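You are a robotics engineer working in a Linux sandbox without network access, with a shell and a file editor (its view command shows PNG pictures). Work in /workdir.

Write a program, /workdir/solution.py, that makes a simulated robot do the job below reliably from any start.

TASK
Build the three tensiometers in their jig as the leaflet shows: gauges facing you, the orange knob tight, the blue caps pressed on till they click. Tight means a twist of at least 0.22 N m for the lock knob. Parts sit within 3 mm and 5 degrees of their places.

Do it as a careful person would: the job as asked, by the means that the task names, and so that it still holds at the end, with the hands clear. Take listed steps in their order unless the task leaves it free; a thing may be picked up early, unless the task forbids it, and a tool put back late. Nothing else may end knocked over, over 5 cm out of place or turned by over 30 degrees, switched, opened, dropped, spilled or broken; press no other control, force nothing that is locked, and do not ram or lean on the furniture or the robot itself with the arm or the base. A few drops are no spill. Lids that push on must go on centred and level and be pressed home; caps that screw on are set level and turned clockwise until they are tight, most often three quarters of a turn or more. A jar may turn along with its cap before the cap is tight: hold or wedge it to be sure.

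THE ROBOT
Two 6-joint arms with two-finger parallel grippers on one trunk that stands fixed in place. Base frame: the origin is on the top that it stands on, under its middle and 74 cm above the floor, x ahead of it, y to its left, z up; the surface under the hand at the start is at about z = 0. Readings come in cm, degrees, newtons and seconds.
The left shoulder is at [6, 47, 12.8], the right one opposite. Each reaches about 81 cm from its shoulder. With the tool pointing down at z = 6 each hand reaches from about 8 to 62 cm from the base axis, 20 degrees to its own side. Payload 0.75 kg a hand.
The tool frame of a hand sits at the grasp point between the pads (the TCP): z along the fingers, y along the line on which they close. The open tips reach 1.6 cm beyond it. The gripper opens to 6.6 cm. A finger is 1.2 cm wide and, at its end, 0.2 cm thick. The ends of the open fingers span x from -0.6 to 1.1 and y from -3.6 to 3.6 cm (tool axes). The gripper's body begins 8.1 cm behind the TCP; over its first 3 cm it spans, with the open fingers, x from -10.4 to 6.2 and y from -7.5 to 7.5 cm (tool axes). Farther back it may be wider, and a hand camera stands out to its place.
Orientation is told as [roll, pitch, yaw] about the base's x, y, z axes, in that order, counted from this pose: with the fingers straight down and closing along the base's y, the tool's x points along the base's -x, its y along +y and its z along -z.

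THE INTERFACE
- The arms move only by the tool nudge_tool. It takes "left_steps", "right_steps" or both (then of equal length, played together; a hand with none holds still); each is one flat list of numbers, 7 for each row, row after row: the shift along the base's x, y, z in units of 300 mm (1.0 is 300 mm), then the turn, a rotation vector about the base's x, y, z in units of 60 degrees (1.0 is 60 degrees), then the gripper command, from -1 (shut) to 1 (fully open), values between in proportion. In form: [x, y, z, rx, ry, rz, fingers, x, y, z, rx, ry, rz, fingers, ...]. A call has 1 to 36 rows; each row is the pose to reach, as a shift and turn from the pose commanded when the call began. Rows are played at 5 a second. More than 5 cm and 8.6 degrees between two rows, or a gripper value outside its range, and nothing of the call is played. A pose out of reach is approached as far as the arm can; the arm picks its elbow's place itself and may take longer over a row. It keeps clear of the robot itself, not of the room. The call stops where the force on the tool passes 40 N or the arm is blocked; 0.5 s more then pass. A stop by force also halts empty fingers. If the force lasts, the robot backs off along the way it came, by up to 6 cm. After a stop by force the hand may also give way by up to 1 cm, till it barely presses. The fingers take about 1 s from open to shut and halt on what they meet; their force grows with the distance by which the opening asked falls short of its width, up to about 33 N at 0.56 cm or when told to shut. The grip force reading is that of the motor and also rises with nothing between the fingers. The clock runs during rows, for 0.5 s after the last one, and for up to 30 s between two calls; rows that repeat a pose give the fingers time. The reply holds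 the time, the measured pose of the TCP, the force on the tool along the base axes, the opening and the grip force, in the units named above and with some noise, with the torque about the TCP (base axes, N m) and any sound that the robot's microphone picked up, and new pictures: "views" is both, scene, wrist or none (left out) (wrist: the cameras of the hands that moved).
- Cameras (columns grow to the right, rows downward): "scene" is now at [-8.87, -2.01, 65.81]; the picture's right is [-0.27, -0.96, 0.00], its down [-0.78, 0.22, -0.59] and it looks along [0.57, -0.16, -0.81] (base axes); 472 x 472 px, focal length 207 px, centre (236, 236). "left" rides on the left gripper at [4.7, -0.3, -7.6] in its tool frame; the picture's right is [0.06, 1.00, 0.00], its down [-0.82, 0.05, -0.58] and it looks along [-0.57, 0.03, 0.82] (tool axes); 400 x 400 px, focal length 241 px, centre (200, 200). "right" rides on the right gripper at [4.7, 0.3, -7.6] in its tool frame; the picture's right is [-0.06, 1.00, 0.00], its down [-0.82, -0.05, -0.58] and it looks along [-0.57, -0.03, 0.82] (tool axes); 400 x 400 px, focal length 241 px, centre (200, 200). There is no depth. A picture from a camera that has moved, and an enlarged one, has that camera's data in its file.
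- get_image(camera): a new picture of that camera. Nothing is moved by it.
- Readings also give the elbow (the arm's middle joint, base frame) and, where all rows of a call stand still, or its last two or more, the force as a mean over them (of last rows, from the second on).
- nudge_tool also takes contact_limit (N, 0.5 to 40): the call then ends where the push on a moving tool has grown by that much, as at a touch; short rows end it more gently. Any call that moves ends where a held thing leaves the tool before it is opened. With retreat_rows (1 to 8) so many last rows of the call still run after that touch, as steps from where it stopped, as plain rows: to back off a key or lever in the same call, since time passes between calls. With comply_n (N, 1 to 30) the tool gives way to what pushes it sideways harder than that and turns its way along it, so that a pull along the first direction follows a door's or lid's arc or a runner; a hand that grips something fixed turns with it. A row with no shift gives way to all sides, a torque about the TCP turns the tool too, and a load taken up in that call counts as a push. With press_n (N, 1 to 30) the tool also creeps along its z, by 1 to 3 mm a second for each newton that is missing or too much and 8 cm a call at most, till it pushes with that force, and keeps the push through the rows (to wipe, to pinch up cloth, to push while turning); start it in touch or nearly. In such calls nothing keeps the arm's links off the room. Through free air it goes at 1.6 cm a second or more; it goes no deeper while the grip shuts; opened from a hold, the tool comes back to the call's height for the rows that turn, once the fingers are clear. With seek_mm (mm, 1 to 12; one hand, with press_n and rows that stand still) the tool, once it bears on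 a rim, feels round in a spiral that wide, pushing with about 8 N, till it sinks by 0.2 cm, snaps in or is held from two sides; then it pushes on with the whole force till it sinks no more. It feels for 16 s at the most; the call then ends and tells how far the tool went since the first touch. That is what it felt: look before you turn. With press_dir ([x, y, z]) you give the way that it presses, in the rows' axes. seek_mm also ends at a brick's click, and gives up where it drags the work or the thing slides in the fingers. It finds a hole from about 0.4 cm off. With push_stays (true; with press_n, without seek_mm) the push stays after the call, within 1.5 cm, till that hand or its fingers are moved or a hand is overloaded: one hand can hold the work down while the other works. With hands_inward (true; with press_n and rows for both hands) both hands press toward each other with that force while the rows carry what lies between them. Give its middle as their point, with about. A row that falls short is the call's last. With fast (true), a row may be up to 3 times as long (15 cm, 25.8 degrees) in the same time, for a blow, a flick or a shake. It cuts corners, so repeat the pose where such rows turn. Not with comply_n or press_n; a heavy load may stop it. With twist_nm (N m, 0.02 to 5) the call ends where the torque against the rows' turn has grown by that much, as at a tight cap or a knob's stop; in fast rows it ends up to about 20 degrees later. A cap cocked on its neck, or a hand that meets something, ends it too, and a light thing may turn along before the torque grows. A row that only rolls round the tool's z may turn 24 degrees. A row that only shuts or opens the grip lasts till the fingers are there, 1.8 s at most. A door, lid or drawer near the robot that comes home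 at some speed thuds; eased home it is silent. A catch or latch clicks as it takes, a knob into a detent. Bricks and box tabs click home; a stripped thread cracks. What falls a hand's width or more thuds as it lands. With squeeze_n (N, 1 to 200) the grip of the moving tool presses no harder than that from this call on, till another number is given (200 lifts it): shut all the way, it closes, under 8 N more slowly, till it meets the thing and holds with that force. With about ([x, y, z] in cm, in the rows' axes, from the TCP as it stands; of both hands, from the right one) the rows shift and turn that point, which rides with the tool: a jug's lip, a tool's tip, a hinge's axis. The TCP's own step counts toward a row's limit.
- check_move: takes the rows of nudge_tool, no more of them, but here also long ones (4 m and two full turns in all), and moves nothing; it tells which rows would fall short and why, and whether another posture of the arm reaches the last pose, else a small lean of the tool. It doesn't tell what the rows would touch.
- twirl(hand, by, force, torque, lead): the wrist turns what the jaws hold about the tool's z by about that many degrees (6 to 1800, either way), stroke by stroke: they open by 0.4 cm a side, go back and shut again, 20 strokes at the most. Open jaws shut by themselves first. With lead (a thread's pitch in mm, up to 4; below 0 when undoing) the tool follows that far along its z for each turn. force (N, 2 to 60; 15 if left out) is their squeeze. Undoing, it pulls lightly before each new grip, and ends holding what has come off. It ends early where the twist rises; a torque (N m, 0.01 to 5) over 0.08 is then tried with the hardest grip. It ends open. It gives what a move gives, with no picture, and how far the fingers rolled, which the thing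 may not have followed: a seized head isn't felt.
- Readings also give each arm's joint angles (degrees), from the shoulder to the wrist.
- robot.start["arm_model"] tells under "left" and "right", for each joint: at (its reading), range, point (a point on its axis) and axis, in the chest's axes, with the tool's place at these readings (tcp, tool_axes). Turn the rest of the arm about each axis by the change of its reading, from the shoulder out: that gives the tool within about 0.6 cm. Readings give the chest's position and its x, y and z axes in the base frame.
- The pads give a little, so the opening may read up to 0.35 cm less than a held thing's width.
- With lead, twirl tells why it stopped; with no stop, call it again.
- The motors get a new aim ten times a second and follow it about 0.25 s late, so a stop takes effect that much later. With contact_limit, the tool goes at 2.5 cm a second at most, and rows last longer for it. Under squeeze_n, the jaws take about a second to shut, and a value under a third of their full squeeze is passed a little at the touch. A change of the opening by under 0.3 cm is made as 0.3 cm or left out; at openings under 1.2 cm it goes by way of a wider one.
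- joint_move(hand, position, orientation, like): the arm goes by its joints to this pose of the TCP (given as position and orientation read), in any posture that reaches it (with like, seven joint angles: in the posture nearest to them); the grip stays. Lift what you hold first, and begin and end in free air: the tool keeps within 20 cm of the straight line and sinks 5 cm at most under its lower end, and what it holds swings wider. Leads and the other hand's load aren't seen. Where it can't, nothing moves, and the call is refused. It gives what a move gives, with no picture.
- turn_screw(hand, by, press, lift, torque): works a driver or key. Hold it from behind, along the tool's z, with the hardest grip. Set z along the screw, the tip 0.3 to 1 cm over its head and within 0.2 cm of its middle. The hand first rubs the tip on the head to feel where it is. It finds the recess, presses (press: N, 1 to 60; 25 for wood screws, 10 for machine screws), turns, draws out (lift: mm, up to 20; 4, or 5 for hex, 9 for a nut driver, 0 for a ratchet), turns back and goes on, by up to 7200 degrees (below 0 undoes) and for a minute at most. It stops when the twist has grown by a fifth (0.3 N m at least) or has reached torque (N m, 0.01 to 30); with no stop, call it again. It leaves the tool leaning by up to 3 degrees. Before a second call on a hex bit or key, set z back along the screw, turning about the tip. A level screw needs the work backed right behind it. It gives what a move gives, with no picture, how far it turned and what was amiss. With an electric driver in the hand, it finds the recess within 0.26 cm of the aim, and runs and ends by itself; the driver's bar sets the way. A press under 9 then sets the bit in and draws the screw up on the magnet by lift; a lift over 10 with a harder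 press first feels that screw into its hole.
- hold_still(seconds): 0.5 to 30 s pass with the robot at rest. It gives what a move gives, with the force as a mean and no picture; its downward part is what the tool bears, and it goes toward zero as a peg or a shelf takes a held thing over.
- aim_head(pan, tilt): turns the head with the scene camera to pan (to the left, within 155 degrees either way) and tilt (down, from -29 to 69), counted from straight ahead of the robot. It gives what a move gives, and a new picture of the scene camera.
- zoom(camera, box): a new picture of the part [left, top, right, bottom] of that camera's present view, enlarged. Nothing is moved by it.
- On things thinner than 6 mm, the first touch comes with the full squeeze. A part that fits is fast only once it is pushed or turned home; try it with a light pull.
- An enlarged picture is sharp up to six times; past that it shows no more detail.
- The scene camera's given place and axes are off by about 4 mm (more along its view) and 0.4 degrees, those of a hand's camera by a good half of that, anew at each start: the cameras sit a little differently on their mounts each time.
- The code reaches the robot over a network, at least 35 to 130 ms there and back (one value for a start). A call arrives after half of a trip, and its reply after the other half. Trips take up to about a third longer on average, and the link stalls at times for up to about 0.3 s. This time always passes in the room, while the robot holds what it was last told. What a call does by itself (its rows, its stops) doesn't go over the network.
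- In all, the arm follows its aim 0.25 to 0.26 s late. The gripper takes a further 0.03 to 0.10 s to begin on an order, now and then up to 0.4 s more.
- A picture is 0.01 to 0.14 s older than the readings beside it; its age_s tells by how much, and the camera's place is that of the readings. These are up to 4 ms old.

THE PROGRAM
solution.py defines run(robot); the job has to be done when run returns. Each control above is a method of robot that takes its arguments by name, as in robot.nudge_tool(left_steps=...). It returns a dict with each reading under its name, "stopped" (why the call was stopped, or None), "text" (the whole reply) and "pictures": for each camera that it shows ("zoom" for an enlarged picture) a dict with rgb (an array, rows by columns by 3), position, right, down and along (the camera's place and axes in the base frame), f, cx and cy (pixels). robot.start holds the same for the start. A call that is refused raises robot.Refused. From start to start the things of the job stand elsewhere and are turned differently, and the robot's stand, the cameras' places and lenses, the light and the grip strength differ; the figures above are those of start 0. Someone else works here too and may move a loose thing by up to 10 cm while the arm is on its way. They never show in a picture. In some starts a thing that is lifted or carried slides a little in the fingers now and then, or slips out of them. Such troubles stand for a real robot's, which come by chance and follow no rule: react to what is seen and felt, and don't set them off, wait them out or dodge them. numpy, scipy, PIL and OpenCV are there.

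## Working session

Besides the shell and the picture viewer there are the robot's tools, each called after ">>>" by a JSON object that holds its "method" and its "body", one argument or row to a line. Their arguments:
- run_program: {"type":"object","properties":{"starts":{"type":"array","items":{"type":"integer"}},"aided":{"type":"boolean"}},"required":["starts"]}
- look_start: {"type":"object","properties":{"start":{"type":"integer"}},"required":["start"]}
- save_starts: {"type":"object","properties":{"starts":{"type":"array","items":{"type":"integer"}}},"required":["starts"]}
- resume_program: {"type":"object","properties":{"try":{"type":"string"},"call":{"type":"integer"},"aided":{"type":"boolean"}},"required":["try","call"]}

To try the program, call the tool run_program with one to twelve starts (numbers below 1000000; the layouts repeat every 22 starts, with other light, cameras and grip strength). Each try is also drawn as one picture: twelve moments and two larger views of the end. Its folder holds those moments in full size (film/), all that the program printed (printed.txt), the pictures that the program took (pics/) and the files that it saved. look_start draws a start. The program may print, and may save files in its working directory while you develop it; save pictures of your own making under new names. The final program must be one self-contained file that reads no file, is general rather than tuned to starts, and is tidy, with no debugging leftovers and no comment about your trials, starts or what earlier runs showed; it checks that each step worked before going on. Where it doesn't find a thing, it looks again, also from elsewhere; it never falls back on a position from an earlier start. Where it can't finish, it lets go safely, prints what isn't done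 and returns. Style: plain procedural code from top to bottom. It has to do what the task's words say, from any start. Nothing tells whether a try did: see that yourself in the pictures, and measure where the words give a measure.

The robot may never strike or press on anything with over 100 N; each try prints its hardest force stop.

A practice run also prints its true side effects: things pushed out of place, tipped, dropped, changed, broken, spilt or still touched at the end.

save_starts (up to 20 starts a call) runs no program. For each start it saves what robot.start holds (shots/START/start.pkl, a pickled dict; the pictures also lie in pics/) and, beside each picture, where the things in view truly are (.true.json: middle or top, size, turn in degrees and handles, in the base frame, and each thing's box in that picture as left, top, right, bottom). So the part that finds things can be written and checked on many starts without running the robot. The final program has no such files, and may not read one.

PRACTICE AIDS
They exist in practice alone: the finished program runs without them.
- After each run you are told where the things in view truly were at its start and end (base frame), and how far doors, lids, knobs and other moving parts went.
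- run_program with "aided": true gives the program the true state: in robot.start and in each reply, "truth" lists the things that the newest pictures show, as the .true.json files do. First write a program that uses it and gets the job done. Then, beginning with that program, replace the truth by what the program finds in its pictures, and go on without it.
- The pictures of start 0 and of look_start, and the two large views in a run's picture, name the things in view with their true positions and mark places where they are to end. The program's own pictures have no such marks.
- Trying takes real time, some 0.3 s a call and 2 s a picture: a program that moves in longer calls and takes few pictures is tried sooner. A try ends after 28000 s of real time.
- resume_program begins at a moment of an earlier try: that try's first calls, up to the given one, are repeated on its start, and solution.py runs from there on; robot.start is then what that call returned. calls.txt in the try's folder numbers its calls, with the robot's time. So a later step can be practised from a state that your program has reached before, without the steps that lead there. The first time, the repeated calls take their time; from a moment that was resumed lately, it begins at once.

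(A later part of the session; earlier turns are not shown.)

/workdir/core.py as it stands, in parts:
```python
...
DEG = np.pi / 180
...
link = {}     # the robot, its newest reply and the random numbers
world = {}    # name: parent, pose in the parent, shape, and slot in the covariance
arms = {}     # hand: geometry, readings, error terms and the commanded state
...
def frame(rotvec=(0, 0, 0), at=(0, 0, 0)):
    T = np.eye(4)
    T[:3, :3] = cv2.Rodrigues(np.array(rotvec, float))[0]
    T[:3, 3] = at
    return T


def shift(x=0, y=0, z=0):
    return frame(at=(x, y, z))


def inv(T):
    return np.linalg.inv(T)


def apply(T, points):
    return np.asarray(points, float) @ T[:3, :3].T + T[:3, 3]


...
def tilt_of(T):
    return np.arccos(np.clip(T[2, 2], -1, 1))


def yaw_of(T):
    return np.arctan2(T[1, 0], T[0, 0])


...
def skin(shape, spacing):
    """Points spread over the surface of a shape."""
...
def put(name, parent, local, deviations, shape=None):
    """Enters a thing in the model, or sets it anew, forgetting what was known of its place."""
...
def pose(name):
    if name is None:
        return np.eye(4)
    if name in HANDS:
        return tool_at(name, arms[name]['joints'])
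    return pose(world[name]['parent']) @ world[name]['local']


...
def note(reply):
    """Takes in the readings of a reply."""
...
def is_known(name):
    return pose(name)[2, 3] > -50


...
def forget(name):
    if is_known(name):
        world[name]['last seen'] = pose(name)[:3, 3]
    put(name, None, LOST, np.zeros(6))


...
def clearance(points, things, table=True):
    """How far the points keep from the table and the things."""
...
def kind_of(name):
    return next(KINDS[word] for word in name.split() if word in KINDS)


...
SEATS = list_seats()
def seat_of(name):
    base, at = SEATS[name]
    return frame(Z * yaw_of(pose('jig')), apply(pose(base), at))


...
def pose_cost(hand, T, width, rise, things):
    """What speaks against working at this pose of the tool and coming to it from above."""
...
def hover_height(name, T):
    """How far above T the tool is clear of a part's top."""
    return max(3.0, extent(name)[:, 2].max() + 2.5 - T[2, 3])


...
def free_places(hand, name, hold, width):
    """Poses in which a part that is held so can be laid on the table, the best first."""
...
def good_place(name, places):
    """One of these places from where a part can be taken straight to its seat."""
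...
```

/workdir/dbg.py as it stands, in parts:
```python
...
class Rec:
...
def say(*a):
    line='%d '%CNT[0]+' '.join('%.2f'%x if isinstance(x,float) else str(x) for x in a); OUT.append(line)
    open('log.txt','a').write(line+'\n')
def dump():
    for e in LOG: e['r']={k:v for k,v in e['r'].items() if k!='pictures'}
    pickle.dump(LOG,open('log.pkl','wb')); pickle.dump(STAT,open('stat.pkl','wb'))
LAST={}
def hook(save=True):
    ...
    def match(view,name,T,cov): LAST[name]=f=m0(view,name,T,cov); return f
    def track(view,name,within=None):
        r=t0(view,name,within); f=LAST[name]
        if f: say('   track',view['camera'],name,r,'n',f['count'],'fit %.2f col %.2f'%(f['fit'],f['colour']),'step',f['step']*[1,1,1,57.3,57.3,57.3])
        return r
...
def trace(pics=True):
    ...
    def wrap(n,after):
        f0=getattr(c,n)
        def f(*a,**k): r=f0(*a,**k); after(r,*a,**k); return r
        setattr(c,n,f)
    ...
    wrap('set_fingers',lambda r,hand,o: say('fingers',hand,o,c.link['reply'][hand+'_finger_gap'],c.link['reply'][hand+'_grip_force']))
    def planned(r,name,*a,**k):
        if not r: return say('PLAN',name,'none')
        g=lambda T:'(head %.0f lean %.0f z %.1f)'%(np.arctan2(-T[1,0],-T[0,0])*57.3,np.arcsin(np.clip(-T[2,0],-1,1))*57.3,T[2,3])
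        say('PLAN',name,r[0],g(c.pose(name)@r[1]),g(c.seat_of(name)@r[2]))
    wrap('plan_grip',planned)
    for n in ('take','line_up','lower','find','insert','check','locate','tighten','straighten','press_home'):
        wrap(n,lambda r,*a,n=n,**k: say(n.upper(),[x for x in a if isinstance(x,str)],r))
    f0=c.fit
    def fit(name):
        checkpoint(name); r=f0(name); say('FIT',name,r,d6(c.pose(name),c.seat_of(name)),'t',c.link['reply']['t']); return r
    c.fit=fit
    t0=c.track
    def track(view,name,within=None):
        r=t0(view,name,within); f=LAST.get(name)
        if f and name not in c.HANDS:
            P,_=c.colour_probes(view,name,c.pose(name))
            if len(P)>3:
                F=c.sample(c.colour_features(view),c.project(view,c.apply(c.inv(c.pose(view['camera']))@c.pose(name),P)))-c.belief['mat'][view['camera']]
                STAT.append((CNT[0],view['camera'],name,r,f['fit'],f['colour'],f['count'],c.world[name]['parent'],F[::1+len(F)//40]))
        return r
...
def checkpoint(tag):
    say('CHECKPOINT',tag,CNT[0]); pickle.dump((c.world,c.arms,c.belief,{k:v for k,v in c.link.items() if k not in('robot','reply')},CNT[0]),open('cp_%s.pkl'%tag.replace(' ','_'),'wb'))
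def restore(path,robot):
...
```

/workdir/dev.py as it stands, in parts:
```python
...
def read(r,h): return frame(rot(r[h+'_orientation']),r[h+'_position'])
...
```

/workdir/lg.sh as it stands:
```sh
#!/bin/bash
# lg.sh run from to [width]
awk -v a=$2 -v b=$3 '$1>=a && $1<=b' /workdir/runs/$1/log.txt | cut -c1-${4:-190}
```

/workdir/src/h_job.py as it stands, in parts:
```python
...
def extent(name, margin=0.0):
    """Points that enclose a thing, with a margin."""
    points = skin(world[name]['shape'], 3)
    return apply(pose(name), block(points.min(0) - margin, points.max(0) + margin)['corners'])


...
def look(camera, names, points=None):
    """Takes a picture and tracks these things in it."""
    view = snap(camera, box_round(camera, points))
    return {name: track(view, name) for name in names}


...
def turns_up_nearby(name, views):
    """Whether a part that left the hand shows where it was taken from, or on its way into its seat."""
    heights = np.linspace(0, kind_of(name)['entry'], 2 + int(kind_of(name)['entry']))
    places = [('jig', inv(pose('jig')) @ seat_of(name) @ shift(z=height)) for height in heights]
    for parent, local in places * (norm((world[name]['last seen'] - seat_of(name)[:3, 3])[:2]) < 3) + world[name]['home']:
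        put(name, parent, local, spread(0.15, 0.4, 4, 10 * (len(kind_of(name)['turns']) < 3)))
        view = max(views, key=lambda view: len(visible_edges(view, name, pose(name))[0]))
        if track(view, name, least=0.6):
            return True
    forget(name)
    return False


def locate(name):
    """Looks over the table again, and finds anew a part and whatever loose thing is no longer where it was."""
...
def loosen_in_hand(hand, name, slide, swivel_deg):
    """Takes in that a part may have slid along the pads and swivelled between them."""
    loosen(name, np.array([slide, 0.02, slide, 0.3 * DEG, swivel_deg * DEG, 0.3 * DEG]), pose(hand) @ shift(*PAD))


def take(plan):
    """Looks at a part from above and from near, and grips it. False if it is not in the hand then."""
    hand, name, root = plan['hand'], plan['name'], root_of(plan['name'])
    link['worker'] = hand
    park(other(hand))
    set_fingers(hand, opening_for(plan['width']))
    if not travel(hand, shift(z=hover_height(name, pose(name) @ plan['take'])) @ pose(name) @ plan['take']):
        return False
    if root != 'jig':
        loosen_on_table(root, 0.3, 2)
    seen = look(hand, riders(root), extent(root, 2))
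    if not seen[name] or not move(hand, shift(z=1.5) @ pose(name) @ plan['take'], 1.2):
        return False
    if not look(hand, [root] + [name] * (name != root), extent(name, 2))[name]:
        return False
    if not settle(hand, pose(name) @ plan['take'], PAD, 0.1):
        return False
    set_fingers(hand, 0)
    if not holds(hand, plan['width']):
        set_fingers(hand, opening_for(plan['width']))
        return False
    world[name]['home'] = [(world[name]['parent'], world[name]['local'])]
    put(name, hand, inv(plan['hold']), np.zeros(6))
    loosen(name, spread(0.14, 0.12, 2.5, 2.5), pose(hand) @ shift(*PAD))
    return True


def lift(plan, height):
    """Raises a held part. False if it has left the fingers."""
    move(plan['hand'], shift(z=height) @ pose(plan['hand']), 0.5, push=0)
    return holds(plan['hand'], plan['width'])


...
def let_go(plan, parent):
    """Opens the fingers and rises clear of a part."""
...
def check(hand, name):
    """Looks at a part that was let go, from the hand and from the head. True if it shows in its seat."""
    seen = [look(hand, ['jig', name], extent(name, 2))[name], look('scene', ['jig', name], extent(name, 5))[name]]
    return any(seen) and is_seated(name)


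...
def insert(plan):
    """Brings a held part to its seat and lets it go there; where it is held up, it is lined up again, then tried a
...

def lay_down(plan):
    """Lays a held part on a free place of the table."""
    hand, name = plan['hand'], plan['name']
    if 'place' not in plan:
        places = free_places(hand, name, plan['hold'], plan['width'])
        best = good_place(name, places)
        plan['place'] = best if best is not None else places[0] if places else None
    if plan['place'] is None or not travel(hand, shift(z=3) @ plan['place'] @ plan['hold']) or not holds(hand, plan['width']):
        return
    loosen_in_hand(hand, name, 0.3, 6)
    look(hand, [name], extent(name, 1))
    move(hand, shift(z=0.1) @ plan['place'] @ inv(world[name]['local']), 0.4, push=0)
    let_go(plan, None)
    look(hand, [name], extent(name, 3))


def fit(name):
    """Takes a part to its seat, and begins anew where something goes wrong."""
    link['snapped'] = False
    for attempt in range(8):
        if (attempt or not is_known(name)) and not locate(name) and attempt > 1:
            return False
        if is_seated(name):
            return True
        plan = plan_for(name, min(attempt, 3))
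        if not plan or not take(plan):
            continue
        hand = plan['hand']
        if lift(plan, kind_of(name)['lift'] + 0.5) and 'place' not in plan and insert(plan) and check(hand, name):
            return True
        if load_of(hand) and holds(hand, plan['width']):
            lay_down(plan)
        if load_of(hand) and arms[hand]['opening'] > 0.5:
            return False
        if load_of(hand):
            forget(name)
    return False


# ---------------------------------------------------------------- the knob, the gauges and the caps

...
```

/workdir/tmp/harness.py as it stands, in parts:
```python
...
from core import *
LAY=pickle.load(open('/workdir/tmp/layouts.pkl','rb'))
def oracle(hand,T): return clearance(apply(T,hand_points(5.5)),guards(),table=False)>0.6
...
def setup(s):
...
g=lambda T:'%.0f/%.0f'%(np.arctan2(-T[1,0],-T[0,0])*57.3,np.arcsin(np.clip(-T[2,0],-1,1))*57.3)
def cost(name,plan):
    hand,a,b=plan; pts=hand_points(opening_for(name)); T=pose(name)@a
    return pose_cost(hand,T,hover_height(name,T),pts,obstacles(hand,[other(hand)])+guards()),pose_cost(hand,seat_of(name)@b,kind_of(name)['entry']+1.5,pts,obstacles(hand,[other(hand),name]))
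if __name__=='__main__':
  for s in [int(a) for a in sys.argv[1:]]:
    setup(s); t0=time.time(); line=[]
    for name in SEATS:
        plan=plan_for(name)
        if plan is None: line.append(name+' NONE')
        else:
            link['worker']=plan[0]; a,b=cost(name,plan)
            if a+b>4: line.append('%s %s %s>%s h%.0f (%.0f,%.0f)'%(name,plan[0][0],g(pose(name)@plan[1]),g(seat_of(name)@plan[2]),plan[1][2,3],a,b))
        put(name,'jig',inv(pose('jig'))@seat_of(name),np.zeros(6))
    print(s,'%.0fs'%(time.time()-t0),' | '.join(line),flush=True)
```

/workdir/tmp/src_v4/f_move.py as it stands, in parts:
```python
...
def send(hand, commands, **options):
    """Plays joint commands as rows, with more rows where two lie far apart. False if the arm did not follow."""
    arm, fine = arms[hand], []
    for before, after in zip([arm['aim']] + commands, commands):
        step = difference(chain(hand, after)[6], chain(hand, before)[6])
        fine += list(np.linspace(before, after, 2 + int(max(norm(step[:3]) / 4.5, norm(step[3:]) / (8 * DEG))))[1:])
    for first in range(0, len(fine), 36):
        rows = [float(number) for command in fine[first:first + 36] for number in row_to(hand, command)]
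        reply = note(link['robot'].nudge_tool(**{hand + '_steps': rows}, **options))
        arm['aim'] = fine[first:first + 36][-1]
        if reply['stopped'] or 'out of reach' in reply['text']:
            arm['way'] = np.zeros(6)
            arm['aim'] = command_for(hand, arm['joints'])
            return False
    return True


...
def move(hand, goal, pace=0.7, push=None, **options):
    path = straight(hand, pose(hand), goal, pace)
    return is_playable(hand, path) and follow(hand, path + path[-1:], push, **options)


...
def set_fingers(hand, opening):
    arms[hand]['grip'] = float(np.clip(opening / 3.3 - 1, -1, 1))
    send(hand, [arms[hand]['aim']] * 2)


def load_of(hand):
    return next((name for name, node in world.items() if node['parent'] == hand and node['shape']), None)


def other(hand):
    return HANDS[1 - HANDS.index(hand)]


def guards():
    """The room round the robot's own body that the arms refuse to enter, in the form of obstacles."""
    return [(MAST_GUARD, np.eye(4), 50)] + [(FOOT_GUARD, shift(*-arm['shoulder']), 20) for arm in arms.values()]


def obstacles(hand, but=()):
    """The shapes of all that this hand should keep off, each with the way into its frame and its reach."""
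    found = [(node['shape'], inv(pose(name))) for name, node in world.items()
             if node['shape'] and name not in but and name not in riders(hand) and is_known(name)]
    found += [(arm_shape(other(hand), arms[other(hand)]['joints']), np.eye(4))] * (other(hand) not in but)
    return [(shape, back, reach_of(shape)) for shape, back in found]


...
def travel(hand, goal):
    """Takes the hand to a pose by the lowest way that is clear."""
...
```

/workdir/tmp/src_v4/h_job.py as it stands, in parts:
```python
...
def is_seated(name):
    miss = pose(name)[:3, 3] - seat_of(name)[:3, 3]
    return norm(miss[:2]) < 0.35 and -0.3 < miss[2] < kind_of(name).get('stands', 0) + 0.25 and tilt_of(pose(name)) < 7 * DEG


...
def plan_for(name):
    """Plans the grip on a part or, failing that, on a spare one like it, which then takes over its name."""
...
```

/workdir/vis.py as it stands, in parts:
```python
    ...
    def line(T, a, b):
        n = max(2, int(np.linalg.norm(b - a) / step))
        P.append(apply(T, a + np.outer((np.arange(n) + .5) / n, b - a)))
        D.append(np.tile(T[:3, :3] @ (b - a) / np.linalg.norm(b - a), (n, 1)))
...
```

```bash
cd /workdir && ./lg.sh 026_start24 467 484 260; ./lg.sh 026_start42 211 262 200 | grep -v "^.* fingers" | head -80
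```

```text
467 look scene jig + 0.79,0.96 d0.01 | head 0 + 0.87,0.92 d0.02 
467 CHECK ['right', 'head 0'] True
467 FIT head 0 True [-0.06  0.02 -0.03  0.01 -2.99  0.29] t 878.00
467 STRAIGHTEN ['head 0'] True
467 CHECKPOINT head 1 467
467 PLAN head 1 right (head -14 lean 15 z 5.9) (head 1 lean 15 z 18.9)
468 fingers right 4.80 4.79 0.10
469 travel right True t 887.30 q [  5.   9. 109.  -7.  52.  23.] miss [ 0.41 -0.04  0.09]
470 look right gauge board + 0.96,0.93 d0.08 | head 1 + 0.84,0.95 d0.02 | head 2 + 0.83,0.85 d0.02 
471   move r  miss [0.15 0.02 0.03] 0.3deg push None F [0.8, -0.3, 2.8]  gap 4.79
472 look right gauge board + 0.96,0.96 d0.03 | head 1 + 0.79,0.89 d0.04 
473   move r  miss [ 0.16  0.01 -0.04] 0.3deg push None F [1.1, -0.2, 2.8]  gap 4.79
474   move r  miss [ 0.06 -0.07 -0.  ] 0.2deg push None F [5.9, 0.1, -1.4]  gap 4.79
475 fingers right 0 2.88 22.80
476   move r  miss [-0.28  0.03 -0.06] 0.5deg push 0.00 F [-0.3, 0.7, -3.8] h -9.50 gap 2.88
476 TAKE ['right', 'head 1'] True
477 STOPPED stopped in row 12 (right hand): the held thing left the tool; the commanded pose is now the measured one
477   text: heard: thud
477   text: stopped in row 12 (right hand): the held thing left the tool; the commanded pose is now the measured one
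477 travel right False t 898.30 q [20.  6. 83. -7. 82. 29.] miss [ 10.8  -24.42   0.8 ]
477 INSERT ['right', 'head 1'] False
478 travel right True t 901.10 q [ -1. -19.  96.   0.  97.  -2.] miss [-0.06  0.29 -0.23]
481 FIND ['head 1'] False
481 LOCATE ['head 1'] False
484 FIND ['head 1'] True
484 LOCATE ['head 1'] True
484 PLAN head 1 right (head 175 lean 15 z 4.4) (head -164 lean 15 z 18.9)
211 look scene jig + 0.84,0.99 d0.01 | green shaft + 0.91,1.00 d0.09 
211 CHECK ['right', 'green shaft'] True
211 FIT green shaft True [-0.09  0.06  0.05  0.07 -0.05 91.27] t 330.00
211 CHECKPOINT bar 211
211 PLAN bar right (head 93 lean 0 z 2.0) (head 90 lean 0 z 12.6)
213 travel right True t 340.70 q [ 62.  12. 114.   4.  53. -30.] miss [-0.05  0.27  0.06]
214 look right bar + 0.98,0.85 d0.20 
215   move r  miss [0.   0.09 0.06] 0.3deg push None F [0.6, 1.4, 3.2]  gap 5.85
216 look right bar + 0.98,0.88 d0.02 
217   move r  miss [ 0.04  0.01 -0.07] 0.1deg push None F [1.1, -0.3, 2.7]  gap 5.85
219   move r  miss [-0.11 -0.26 -0.13] 0.5deg push 0.00 F [-0.1, -0.4, -5.6] h -8.15 gap 3.93
219 TAKE ['right', 'bar'] True
220 travel right True t 350.80 q [ 44.   9.  83.   5.  88. -45.] miss [-0.22 -0.36 -0.3 ]
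221 look right bar + 0.93,0.78 d0.13 
222 look scene jig + 0.81,0.95 d0.04 | green shaft + 0.98,1.00 d0.03 | red shaft + 0.91,1.00 d0.04 | yellow shaft + 0.85,0.97 d0.02 | bar + 0.92,0.84 d0.09 
223   move r  miss [ 0.01  0.03 -0.05] 0.4deg push None F [0.2, -0.7, 0.9] h 8.45 gap 3.93
224 look right bar + 0.95,0.80 d0.02 
225   move r  miss [-0.03  0.01 -0.04] 0.1deg push None F [0.9, -0.3, 0.0] h 7.86 gap 3.93
225 LINE_UP ['right', 'bar'] True
226   move r  miss [-0.02  0.08  0.01] 0.2deg push 0.00 F [0.8, -0.4, 0.4] h 7.51 gap 3.93
227   move r  miss [0.07 0.09 0.02] 0.3deg push 0.00 F [4.3, 4.2, 0.2] h 7.18 gap 3.93
228   move r  miss [0.07 0.13 0.21] 0.4deg push 0.00 F [3.5, 2.7, 0.2] h 7.04 gap 3.93
229   move r  miss [0.08 0.13 0.26] 0.5deg push 0.00 F [2.7, 2.4, 1.4] h 6.96 gap 3.93
230   move r  miss [0.01 0.08 0.11] 0.4deg push 2.50 F [3.4, 3.9, 0.5] h 6.71 gap 3.93
231   move r  miss [0.09 0.15 0.02] 0.2deg push 0.50 F [0.3, 0.9, 0.6] h 6.38 gap 3.93
232   move r  miss [-0.01  0.1   0.03] 0.2deg push 0.00 F [4.2, 4.6, 0.7] h 6.06 gap 3.93
233   move r  miss [0.04 0.11 0.26] 0.2deg push 0.00 F [2.9, 4.7, -1.0] h 5.97 gap 3.93
234   move r  miss [-0.03  0.04  0.08] 0.1deg push 2.50 F [2.4, 3.5, -0.3] h 5.70 gap 3.93
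235   move r  miss [ 0.    0.08 -0.07] 0.2deg push 0.50 F [-1.9, -1.3, -0.5] h 5.28 gap 3.93
236   move r  miss [0.05 0.09 0.14] 0.1deg push 0.00 F [3.0, 3.3, 1.0] h 5.07 gap 3.93
237   move r  miss [0.01 0.08 0.2 ] 0.1deg push 0.00 F [3.0, 4.4, 0.2] h 4.92 gap 3.93
238   move r  miss [-0.01  0.06  0.21] 0.1deg push 0.00 F [2.8, 3.9, 0.3] h 4.78 gap 3.93
239   move r  miss [0.04 0.1  0.01] 0.2deg push 0.00 F [0.1, 0.5, 0.3] h 4.44 gap 3.93
240   move r  miss [ 0.05  0.1  -0.06] 0.1deg push 0.00 F [-0.4, 0.8, 1.0] h 4.02 gap 3.93
241   move r  miss [0.07 0.12 0.19] 0.0deg push 0.00 F [3.3, 3.6, -0.1] h 3.86 gap 3.93
242   move r  miss [0.04 0.08 0.12] 0.2deg push 0.00 F [1.8, 3.2, -1.0] h 3.63 gap 3.93
243   move r  miss [0.08 0.08 0.17] 0.3deg push 0.00 F [2.9, 4.1, -0.3] h 3.45 gap 3.93
244   move r  miss [0.01 0.05 0.06] 0.2deg push 0.00 F [-0.3, 1.4, 0.6] h 3.16 gap 3.93
245   move r  miss [ 0.11 -0.    0.06] 0.3deg push 0.00 F [0.7, 0.3, 1.7] h 2.87 gap 3.93
246   move r  miss [0.16 0.04 0.09] 0.3deg push 0.00 F [1.5, 0.7, 1.0] h 2.61 gap 3.93
247   move r  miss [0.18 0.06 0.15] 0.3deg push 0.00 F [3.5, 5.3, 1.9] h 2.41 gap 3.93
248   move r  miss [0.2  0.06 0.23] 0.4deg push 0.00 F [3.6, 4.2, 1.6] h 2.29 gap 3.93
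249   move r  miss [0.19 0.06 0.32] 0.6deg push 2.50 F [2.5, 3.3, 5.3] h 2.26 gap 3.93
250   move r  miss [0.2  0.06 0.34] 0.6deg push 5.83 F [1.0, 0.6, 13.6] h 2.25 gap 3.93
251   move r  miss [0.2  0.06 0.34] 0.6deg push 8.00 F [-2.0, -1.1, 11.5] h 2.24 gap 3.93
252 LOWER ['right', 'bar'] 2.24
253   move r  miss [-0.08 -0.08 -0.08] 0.2deg push 0.00 F [-1.2, 0.5, -4.4] h 8.52 gap 3.93
254 travel right True t 397.10 q [ 44.   9.  82.   4.  89. -45.] miss [-0.04 -0.09 -0.14]
255 look right bar + 0.94,0.80 d0.02 
256 look scene jig + 0.82,0.95 d0.04 | green shaft + 0.95,1.00 d0.10 | red shaft + 0.88,0.99 d0.04 | yellow shaft + 0.92,0.97 d0.06 | bar + 0.95,0.87 d0.05 
257   move r  miss [-0.06  0.16  0.1 ] 0.3deg push None F [4.1, 5.0, 0.3] h 8.60 gap 3.93
258 look right bar + 0.93,0.78 d0.01 
259   move r  miss [-0.02  0.09  0.01] 0.2deg push None F [4.5, 4.8, 1.1] h 7.91 gap 3.93
260   move r  miss [-0.04  0.02  0.02] 0.2deg push None F [3.1, 3.4, -0.5] h 7.92 gap 3.93
260 LINE_UP ['right', 'bar'] True
261   move r  miss [0.08 0.07 0.01] 0.3deg push 0.00 F [0.1, 0.7, 1.3] h 7.57 gap 3.93
262   move r  miss [ 0.14 -0.    0.06] 0.3deg push 0.00 F [1.5, 0.5, 1.3] h 7.28 gap 3.93
```

```bash
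cd /workdir && python3 - <<'EOF'
import re
p='src/h_job.py'; s=open(p).read()
old=s[s.index('def lay_down(plan):'):s.index('# ---------------------------------------------------------------- the knob, the gauges')]
new='''def lay_down(plan):
    """Frees the hand: lays its part on a free place of the table, or notes that the part has slipped out."""
    hand, name = plan['hand'], plan['name']
    set_fingers(hand, 0)
    if arms[hand]['opening'] < 0.5:
        return forget(name)
    parent, local = world[name]['home']
    places = [plan['place']] if 'place' in plan else free_places(hand, name, plan['hold'], plan['width'])
    for place in [good_place(name, places), *places[:3], pose(parent) @ local @ plan['take'] @ inv(plan['hold'])]:
        if place is not None and travel(hand, shift(z=3.5) @ place @ plan['hold']):
            loosen_in_hand(hand, name, 0.3, 6)
            look(hand, [name], extent(name, 1))
            move(hand, shift(z=0.1) @ place @ inv(world[name]['local']), 0.4, push=0)
            break
        set_fingers(hand, 0)
        if arms[hand]['opening'] < 0.5:
            return forget(name)
    else:
        move(hand, shift(z=-extent(name)[:, 2].min()) @ pose(hand), 0.4, push=0, contact_limit=10)
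    let_go(plan, None)
    look(hand, [name], extent(name, 3))


def fit(name):
    """Takes a part to its seat, and begins anew where something goes wrong."""
    link['snapped'] = False
    for attempt in range(8):
        if (attempt or not is_known(name)) and not locate(name) and attempt > 1:
            break
        if is_seated(name):
            return True
        plan = plan_for(name, min(attempt, 3))
        if not plan or not take(plan):
            continue
        if lift(plan, kind_of(name)['lift'] + 0.5) and 'place' not in plan and insert(plan) and check(plan['hand'], name):
            return True
        if load_of(plan['hand']):
            lay_down(plan)
    return is_seated(name)


'''
s=s.replace(old,new)
s=s.replace("""    world[name]['home'] = [(world[name]['parent'], world[name]['local'])]
""","""    world[name]['home'] = world[name]['parent'], world[name]['local']
""")
s=s.replace("< 3) + world[name]['home']:","< 3) + [world[name]['home']]:")
open(p,'w').write(s)

p='src/f_move.py'; s=open(p).read()
s=s.replace("""        reply = note(link['robot'].nudge_tool(**{hand + '_steps': rows}, **options))
""","""        try:
            reply = note(link['robot'].nudge_tool(**{hand + '_steps': rows}, **options))
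        except link['robot'].Refused:
            return False
""")
open(p,'w').write(s)

p='dbg.py'; s=open(p).read()
old=s[s.index("    def planned(r,name"):s.index("    f0=c.fit\n")]
new='''    def planned(r,name,*a,**k):
        if not r: return say('PLAN',name,'none')
        g=lambda T:'(head %.0f lean %.0f z %.1f)'%(np.arctan2(-T[1,0],-T[0,0])*57.3,90-np.arcsin(np.clip(-T[2,2],-1,1))*57.3,T[2,3])
        say('PLAN',name,r['hand'],'at',c.pose(name)[:3,3],'tilt %.0f'%(c.tilt_of(c.pose(name))*57.3),g(c.pose(name)@r['take']),'RELAY %s %s'%(r['place'][:3,3],g(r['place']@r['hold'])) if 'place' in r else g(c.seat_of(name)@r['hold']),'spin %.0f'%(r.get('spin',0)*57.3),'w',r['width'])
    wrap('plan_for',planned)
    nm=lambda a:[x['name'] if isinstance(x,dict) and 'name' in x else x for x in a if isinstance(x,str) or isinstance(x,dict) and 'name' in x]
    for n in ('take','lift','line_up','lower','insert','check','locate','tighten','straighten','press_home','lay_down','find_again','turns_up_nearby','take_vantage'):
        wrap(n,lambda r,*a,n=n,**k: say(n.upper(),nm(a),r))
    wrap('find',lambda r,name,*a,**k: say('FIND',name,r,*((c.pose(name)[:3,3],'tilt %.0f yaw %.0f'%(c.tilt_of(c.pose(name))*57.3,c.yaw_of(c.pose(name))*57.3),'fit %.2f col %.2f'%(LAST[name]['fit'],LAST[name]['colour'])) if r else ())))
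'''
s=s.replace(old,new)
s=s.replace("    def track(view,name,within=None):\n        r=t0(view,name,within); f=LAST.get(name)","    def track(view,name,*a,**k):\n        r=t0(view,name,*a,**k); f=LAST.get(name)")
s=s.replace("pickle.dump((c.world,c.arms,c.belief,{k:v for k,v in c.link.items() if k not in('robot','reply')},CNT[0])","pickle.dump((c.world,c.arms,c.belief,{k:([dict(x,maps={},features=None,light=None) for x in v] if k=='first survey' else v) for k,v in c.link.items() if k not in('robot','reply')},CNT[0])")
open(p,'w').write(s)

p='tmp/harness.py'; s=open(p).read()
old=s[s.index("def cost(name,plan)"):]
new='''def cost(name,plan):
    hand=plan['hand']; T=pose(name)@plan['take']
    return pose_cost(hand,T,plan['width'],hover_height(name,T),obstacles(hand,[other(hand)])+guards()),pose_cost(hand,seat_of(name)@frame(Z*plan['spin'])@plan['hold'],plan['width'],kind_of(name)['entry']+1.5,obstacles(hand,[other(hand),name]))
if __name__=='__main__':
  for s in [int(a) for a in sys.argv[1:]]:
    setup(s); t0=time.time(); line=[]
    for name in SEATS:
        plan=plan_for(name,0)
        if not plan: line.append(name+' NONE')
        elif 'place' in plan: line.append(name+' RELAY')
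        else:
            link['worker']=plan['hand']; a,b=cost(name,plan)
            if a+b>4 or plan['spin']: line.append('%s %s %s>%s h%.0f s%.0f (%.0f,%.0f)'%(name,plan['hand'][0],g(pose(name)@plan['take']),g(seat_of(name)@plan['hold']),plan['hold'][2,3],plan['spin']/DEG,a,b))
        put(name,'jig',inv(pose('jig'))@seat_of(name),np.zeros(6))
    print(s,'%.0fs'%(time.time()-t0),' | '.join(line),flush=True)
'''
s=s.replace(old,new); open(p,'w').write(s)
EOF
python3 build.py; export OMP_NUM_THREADS=1; (python3 tmp/harness.py 0 2 4 6 8 10 12 14 16 18 20 > tmp/h1.txt 2>&1 & python3 tmp/harness.py 1 3 5 7 9 11 13 15 17 19 21 > tmp/h2.txt 2>&1; wait); cat tmp/h1.txt tmp/h2.txt | cut -c1-260
```

```text
0 28s green shaft r 90/68>90/68 h7 s0 (4,1)
2 26s tip 1 l -162/30>-60/30 h5 s0 (2,2)
4 25s 
6 25s head 0 r 28/30>-0/30 h4 s30 (3,0) | cap 0 r 120/30>45/30 h2 s0 (3,1)
8 24s 
10 27s bar r -88/-18>-90/-18 h2 s0 (4,1)
12 24s tip 0 l -131/45>-90/45 h5 s0 (2,2) | tip 1 l -101/45>-75/45 h5 s0 (2,2) | cap 0 r 75/30>45/30 h2 s0 (3,1)
14 26s tip 2 r 67/30>-0/30 h5 s0 (3,2)
16 25s 
18 24s bar r -84/-18>-90/-18 h2 s0 (3,1) | cap 2 r -165/30>45/30 h2 s0 (3,1)
20 25s 
1 26s 
3 27s tip 1 l -156/30>-60/30 h5 s0 (2,2)
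5 26s 
7 24s 
9 23s cap 0 r 77/-15>30/-15 h2 s0 (3,1)
11 28s tip 2 r 110/45>-30/45 h5 s0 (3,2)
13 23s cap 0 r 45/30>45/30 h2 s0 (3,1)
15 24s 
17 25s tip 1 l -86/45>-105/45 h5 s0 (2,2)
19 25s bar r -83/-18>-90/-18 h2 s0 (4,1)
21 27s bar r -94/-18>-90/-18 h2 s0 (4,1) | head 0 r 7/30>-0/30 h4 s30 (2,1) | cap 0 r 135/45>60/45 h2 s0 (3,1) | cap 1 r -30/15>45/15 h2 s0 (3,1)
```

```bash
cd /workdir && cat > tmp/moved.py <<'EOF'
import sys; sys.path.insert(0,'/workdir/tmp')
from harness import *
rng=np.random.default_rng(int(sys.argv[1])); tot={}
for s in range(int(sys.argv[1])%2,22,2):
    setup(s)
    for name in SEATS:
        if name in ('bar','knob'):
            T0=pose(name); k=0
            while k<(5 if name=='bar' else 3):
                a=rng.uniform(0,2*np.pi); T=shift(*rng.uniform(5,10)*np.array([np.cos(a),np.sin(a)]))@T0@frame(Z*rng.uniform(-25,25)*DEG)
                P=apply(T,skin(world[name]['shape'],1.0))
                if P[:,0].min()<-3 or P[:,1].min()<-72 or clearance(P,obstacles('left',[name,'right']),False)<1.0: continue
                k+=1; world[name]['local']=T; t0=time.time()
                plan=plan_for(name,0); t=tot.setdefault(name,[0,0,0]); t[0]+=1
                if not plan or 'place' in plan: t[1+(not plan)]+=1; print(s,name,T[:2,3],'yaw %.0f'%(yaw_of(T)/DEG),'jig',pose('jig')[:2,3],'%.0fs'%(time.time()-t0),plan and ('RELAY',plan['hand'],plan['take'][:3,3],plan['place'][:2,3]),flush=True)
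        put(name,'jig',inv(pose('jig'))@seat_of(name),np.zeros(6))
print(tot)
EOF
export OMP_NUM_THREADS=1; (timeout 560 python3 tmp/moved.py 0 > tmp/h1.txt 2>&1 & timeout 560 python3 tmp/moved.py 1 > tmp/h2.txt 2>&1; wait); cat tmp/h1.txt tmp/h2.txt | cut -c1-200
```

```text
2 bar [11.9  -6.92] yaw -6 jig [ 30.5  -12.07] 2s ('RELAY', 'left', array([ 0.09, 11.56,  2.19]), array([ 13.06, -12.03]))
6 bar [9.83 4.23] yaw -1 jig [30.5  -2.12] 2s ('RELAY', 'left', array([ 0.09, 11.56,  2.19]), array([12.94, 11.97]))
10 bar [  8.45 -13.76] yaw -15 jig [25.5  -6.87] 0s None
10 bar [ 6.38 -5.05] yaw -12 jig [25.5  -6.87] 0s None
10 bar [ 7.25 -0.22] yaw 8 jig [25.5  -6.87] 0s None
12 bar [ 10.41 -14.17] yaw -11 jig [ 30.5 -16.7] 0s None
18 bar [8.1  1.94] yaw 20 jig [25.5  -7.54] 2s ('RELAY', 'right', array([  0.05, -11.56,   2.05]), array([12.94, -4.  ]))
18 bar [ 6.78 -6.8 ] yaw -7 jig [25.5  -7.54] 0s None
18 bar [  6.82 -10.93] yaw -9 jig [25.5  -7.54] 0s None
18 bar [11.22  0.7 ] yaw 7 jig [25.5  -7.54] 2s ('RELAY', 'right', array([  0.05, -11.56,   2.05]), array([12.94, -4.  ]))
18 bar [ 8.42 -4.73] yaw 0 jig [25.5  -7.54] 0s None
{'bar': [55, 4, 7], 'knob': [33, 0, 0]}
1 bar [  6.57 -13.92] yaw -5 jig [ 30.5  -11.91] 0s None
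3 bar [12.19 -9.13] yaw -14 jig [ 30.5  -11.74] 2s ('RELAY', 'left', array([-0.  , 11.56,  1.91]), array([ 13.06, -12.03]))
3 bar [  9.08 -11.63] yaw -1 jig [ 30.5  -11.74] 2s ('RELAY', 'right', array([  0.09, -11.56,   2.19]), array([ 13.06, -12.03]))
5 bar [  7.78 -11.94] yaw -24 jig [ 30.5  -11.58] 2s ('RELAY', 'left', array([ 0.09, 11.56,  2.19]), array([ 13.06, -12.03]))
15 bar [  9.27 -13.06] yaw -8 jig [ 30.5  -11.27] 0s None
15 bar [ 9.2  -6.93] yaw -38 jig [ 30.5  -11.27] 2s ('RELAY', 'left', array([-0.  , 11.56,  1.91]), array([ 13.06, -12.03]))
15 bar [ 7.98 -8.7 ] yaw -26 jig [ 30.5  -11.27] 2s ('RELAY', 'left', array([ 0.05, 11.56,  2.05]), array([ 13.06, -12.03]))
15 bar [11.16 -6.94] yaw -20 jig [ 30.5  -11.27] 2s ('RELAY', 'left', array([ 0.  , 11.56,  1.91]), array([ 13.06, -12.03]))
19 bar [10.94  1.1 ] yaw -7 jig [25.5  -7.18] 2s ('RELAY', 'left', array([ 0.05, 11.56,  2.05]), array([13.06,  4.  ]))
19 bar [ 8.35 -5.28] yaw 11 jig [25.5  -7.18] 2s ('RELAY', 'right', array([  0.05, -11.56,   2.05]), array([12.94, -4.  ]))
21 bar [ 9.74 -1.  ] yaw -20 jig [30.5  -1.22] 2s ('RELAY', 'left', array([-0.  , 11.56,  1.91]), array([13.06, -4.03]))
21 bar [ 9.27 -4.57] yaw -16 jig [30.5  -1.22] 2s ('RELAY', 'left', array([ 0.05, 11.56,  2.05]), array([13.06, -4.03]))
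{'bar': [55, 10, 2], 'knob': [33, 0, 0]}
```

>>> {"method": "run_program", "body": {
  "starts": [42,24]
}}

```text
start 42: the program ran to its end; ended at 1435 s after 760 calls; force stops 0; side effects: none; picture: runs/027_start42/film.png
truly, at the start (base frame, cm): porous tip middle [22.1, 14.1, 4.9], turned -155.0 degrees; tensiometer shaft middle [32.3, 12.0, 5.4], turned -155.0 degrees; gauge head middle [39.0, -48.4, 4.4], turned -67.0 degrees; porous tip middle [24.7, 8.5, 4.9], turned -155.0 degrees; tensiometer shaft middle [34.9, 6.4, 6.4], turned -155.0 degrees; gauge head middle [40.0, -54.9, 4.4], turned -90.0 degrees; porous tip middle [27.2, 2.9, 4.9], turned -155.0 degrees; tensiometer shaft middle [29.7, 17.6, 7.4], turned -155.0 degrees; gauge head middle [41.0, -62.1, 4.4], turned -75.0 degrees; steady bar middle [19.7, -20.1, 0.6], turned -87.0 degrees; filler cap middle [11.6, -34.5, 0.9], turned 143.0 degrees; filler cap middle [20.2, -45.7, 0.9], turned 143.0 degrees; filler cap middle [28.9, -44.0, 0.9], turned -158.0 degrees; lock knob middle [16.5, -54.8, 1.1], turned -156.0 degrees; shaft board middle [28.5, 10.2, 1.8], turned -65.0 degrees; leaflet middle [59.3, -46.0, 13.3], turned -94.0 degrees
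truly, at the end (base frame, cm): porous tip middle [30.5, -14.5, 4.9], turned 75.0 degrees; tensiometer shaft middle [30.5, -14.5, 10.4], turned 177.0 degrees; gauge head middle [29.3, -14.5, 15.2], turned -90.0 degrees; porous tip middle [30.5, -22.0, 4.9], turned 135.0 degrees; tensiometer shaft middle [30.5, -22.0, 11.4], turned 179.0 degrees; gauge head middle [29.3, -22.1, 17.2], turned -90.0 degrees; porous tip middle [30.5, -29.5, 4.9], turned 120.0 degrees; tensiometer shaft middle [30.5, -29.5, 12.4], turned -90.0 degrees; gauge head middle [29.3, -29.5, 19.2], turned -90.0 degrees; steady bar middle [30.6, -21.9, 11.1], turned -90.0 degrees; filler cap middle [11.6, -34.5, 0.9], turned 143.0 degrees; filler cap middle [30.1, -22.1, 19.9], turned 166.0 degrees; filler cap middle [30.2, -14.5, 17.9], turned -174.0 degrees; lock knob middle [30.5, -35.5, 12.7], turned 159.0 degrees; gauge board middle [39.6, -55.0, 1.5], turned -81.0 degrees; leaflet middle [59.3, -46.0, 13.3], turned -94.0 degrees
Not done: cap 2

start 24: the program ran to its end; ended at 1211 s after 733 calls; force stops 0; side effects: none; picture: runs/027_start24/film.png
truly, at the start (base frame, cm): porous tip middle [20.3, 25.6, 4.9], turned -177.0 degrees; tensiometer shaft middle [29.0, 19.8, 5.4], turned -177.0 degrees; gauge head middle [40.5, -38.6, 4.4], turned -83.0 degrees; porous tip middle [20.6, 19.4, 4.9], turned -177.0 degrees; tensiometer shaft middle [29.3, 13.6, 6.4], turned -177.0 degrees; gauge head middle [39.6, -45.2, 4.4], turned -106.0 degrees; porous tip middle [20.9, 13.2, 4.9], turned -177.0 degrees; tensiometer shaft middle [28.7, 26.0, 7.4], turned -177.0 degrees; gauge head middle [38.7, -52.4, 4.4], turned -91.0 degrees; steady bar middle [21.0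, -10.5, 0.6], turned -96.0 degrees; filler cap middle [22.4, -32.2, 0.9], turned 163.0 degrees; filler cap middle [31.0, -36.2, 0.9], turned 160.0 degrees; filler cap middle [19.8, -40.5, 0.9], turned 162.0 degrees; lock knob middle [24.0, -49.9, 1.1], turned 153.0 degrees; shaft board middle [24.8, 19.6, 1.8], turned -87.0 degrees; gauge board middle [39.4, -45.3, 1.5], turned -97.0 degrees
truly, at the end (base frame, cm): porous tip middle [30.5, -4.5, 4.9], turned 164.0 degrees; tensiometer shaft middle [30.4, -4.5, 10.4], turned 119.0 degrees; gauge head middle [29.3, -4.6, 15.2], turned -89.0 degrees; porous tip middle [30.5, -12.0, 4.9], turned -133.0 degrees; tensiometer shaft middle [30.4, -12.0, 11.4], turned -105.0 degrees; gauge head middle [29.2, -12.0, 17.2], turned -89.0 degrees; porous tip middle [30.5, -19.5, 4.9], turned 45.0 degrees; tensiometer shaft middle [30.4, -19.4, 12.4], turned 60.0 degrees; gauge head middle [29.2, -19.4, 19.2], turned -89.0 degrees; steady bar middle [30.5, -12.0, 11.1], turned -90.0 degrees; filler cap middle [30.1, -12.0, 19.9], turned -178.0 degrees; filler cap middle [30.0, -19.4, 21.9], turned 152.0 degrees; filler cap middle [30.1, -4.6, 17.9], turned -31.0 degrees; lock knob middle [30.5, -25.5, 12.7], turned 161.0 degrees; gauge board middle [39.3, -45.4, 1.5], turned -97.0 degrees; leaflet middle [57.1, -47.0, 13.3], turned -90.0 degrees
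The three tensiometers are built.
```

```bash
cd /workdir && grep -E "FIT|LOWER \['bar|STOPPED|PLAN|FIND|LOCATE|LAY|TURNS" runs/027_start42/log.txt | cut -c1-170 | tail -70
```

```text
679 FIND_AGAIN ['cap 2'] False
682 FIND cap 2 False
682 FIND_AGAIN ['cap 2'] False
683 STOPPED stopped in row 12 (left hand): the arm was blocked (upper arm on something outside); the commanded pose is now the measured one
686 FIND cap 2 False
686 FIND_AGAIN ['cap 2'] False
688 FIND cap 2 False
688 FIND_AGAIN ['cap 2'] False
691 FIND cap 2 False
691 FIND_AGAIN ['cap 2'] False
693 FIND cap 2 False
693 FIND_AGAIN ['cap 2'] False
695 FIND cap 2 False
695 FIND_AGAIN ['cap 2'] False
695 LOCATE ['cap 2'] False
695 PLAN cap 2 none
699 FIND cap 2 False
699 FIND_AGAIN ['cap 2'] False
701 FIND cap 2 False
701 FIND_AGAIN ['cap 2'] False
703 FIND cap 2 False
703 FIND_AGAIN ['cap 2'] False
705 FIND cap 2 False
705 FIND_AGAIN ['cap 2'] False
708 FIND cap 2 False
708 FIND_AGAIN ['cap 2'] False
711 FIND cap 2 False
711 FIND_AGAIN ['cap 2'] False
714 FIND cap 2 False
714 FIND_AGAIN ['cap 2'] False
715 STOPPED stopped in row 12 (left hand): the arm was blocked (upper arm on something outside); the commanded pose is now the measured one
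718 FIND cap 2 False
718 FIND_AGAIN ['cap 2'] False
720 FIND cap 2 False
720 FIND_AGAIN ['cap 2'] False
723 FIND cap 2 False
723 FIND_AGAIN ['cap 2'] False
725 FIND cap 2 False
725 FIND_AGAIN ['cap 2'] False
727 FIND cap 2 False
727 FIND_AGAIN ['cap 2'] False
727 LOCATE ['cap 2'] False
727 PLAN cap 2 none
731 FIND cap 2 False
731 FIND_AGAIN ['cap 2'] False
733 FIND cap 2 False
733 FIND_AGAIN ['cap 2'] False
735 FIND cap 2 False
735 FIND_AGAIN ['cap 2'] False
737 FIND cap 2 False
737 FIND_AGAIN ['cap 2'] False
740 FIND cap 2 False
740 FIND_AGAIN ['cap 2'] False
743 FIND cap 2 False
743 FIND_AGAIN ['cap 2'] False
746 FIND cap 2 False
746 FIND_AGAIN ['cap 2'] False
747 STOPPED stopped in row 12 (left hand): the arm was blocked (upper arm on something outside); the commanded pose is now the measured one
750 FIND cap 2 False
750 FIND_AGAIN ['cap 2'] False
752 FIND cap 2 False
752 FIND_AGAIN ['cap 2'] False
755 FIND cap 2 False
755 FIND_AGAIN ['cap 2'] False
757 FIND cap 2 False
757 FIND_AGAIN ['cap 2'] False
759 FIND cap 2 False
759 FIND_AGAIN ['cap 2'] False
759 LOCATE ['cap 2'] False
759 FIT cap 2 False [ -30.05   29.9  -221.06    0.      0.      0.21] t 1431.50
```

```bash
cd /workdir && grep -E "FIT|LOWER \['bar|STOPPED|FIND.*False|LOCATE|LAY|TURNS" runs/027_start24/log.txt | cut -c1-170 | tail -70
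```

```text
57 FIT tip 0 True [ 0.04 -0.02 -0.02  0.17 -0.14 -0.22] t 101.30
96 FIT tip 1 True [ 0.02 -0.06 -0.04 -0.04 -0.06 -0.04] t 153.50
125 FIT tip 2 True [ 0.02 -0.03 -0.03  0.09  0.05 -0.17] t 203.10
153 FIT red shaft True [-0.04  0.01  0.   -0.04 -0.29 -0.79] t 245.70
185 FIT yellow shaft True [-0.06  0.14  0.05 -0.16 -0.07  0.31] t 289.90
261 FIT green shaft True [-0.04 -0.04  0.07 -0.49 -0.47 -0.05] t 377.40
305 LOWER ['bar'] -0.01
310 FIT bar True [ 0.04  0.05 -0.03 -0.01  0.05 -0.13] t 446.80
320 LOCATE ['knob'] True
359 FIT knob True [ 0.06 -0.04  0.48 -0.75 -1.72  0.08] t 513.60
494 STOPPED stopped in row 14 (right hand): the torque grew by the amount asked; the commanded pose is now the measured one
501 STOPPED stopped in row 4 (right hand): the torque grew by the amount asked; the commanded pose is now the measured one
531 FIT head 0 True [-0.08 -0.02 -0.04  0.27 -2.92  0.61] t 946.90
562 FIT head 1 True [-0.06 -0.02 -0.03  0.42 -3.01  0.57] t 991.00
594 FIT head 2 True [-0.04 -0.02 -0.02  0.03 -2.94  0.31] t 1033.20
642 FIT cap 0 True [-0.01  0.03  0.04  0.63 -3.57 -0.78] t 1092.40
670 FIT cap 1 True [-0.01 -0.01  0.05  0.73 -3.74 -0.52] t 1134.50
689 FIND cap 2 False
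689 FIND_AGAIN ['cap 2'] False
693 LOCATE ['cap 2'] True
731 FIT cap 2 True [-0.03  0.08  0.06  0.05 -3.92  0.99] t 1206.90
```

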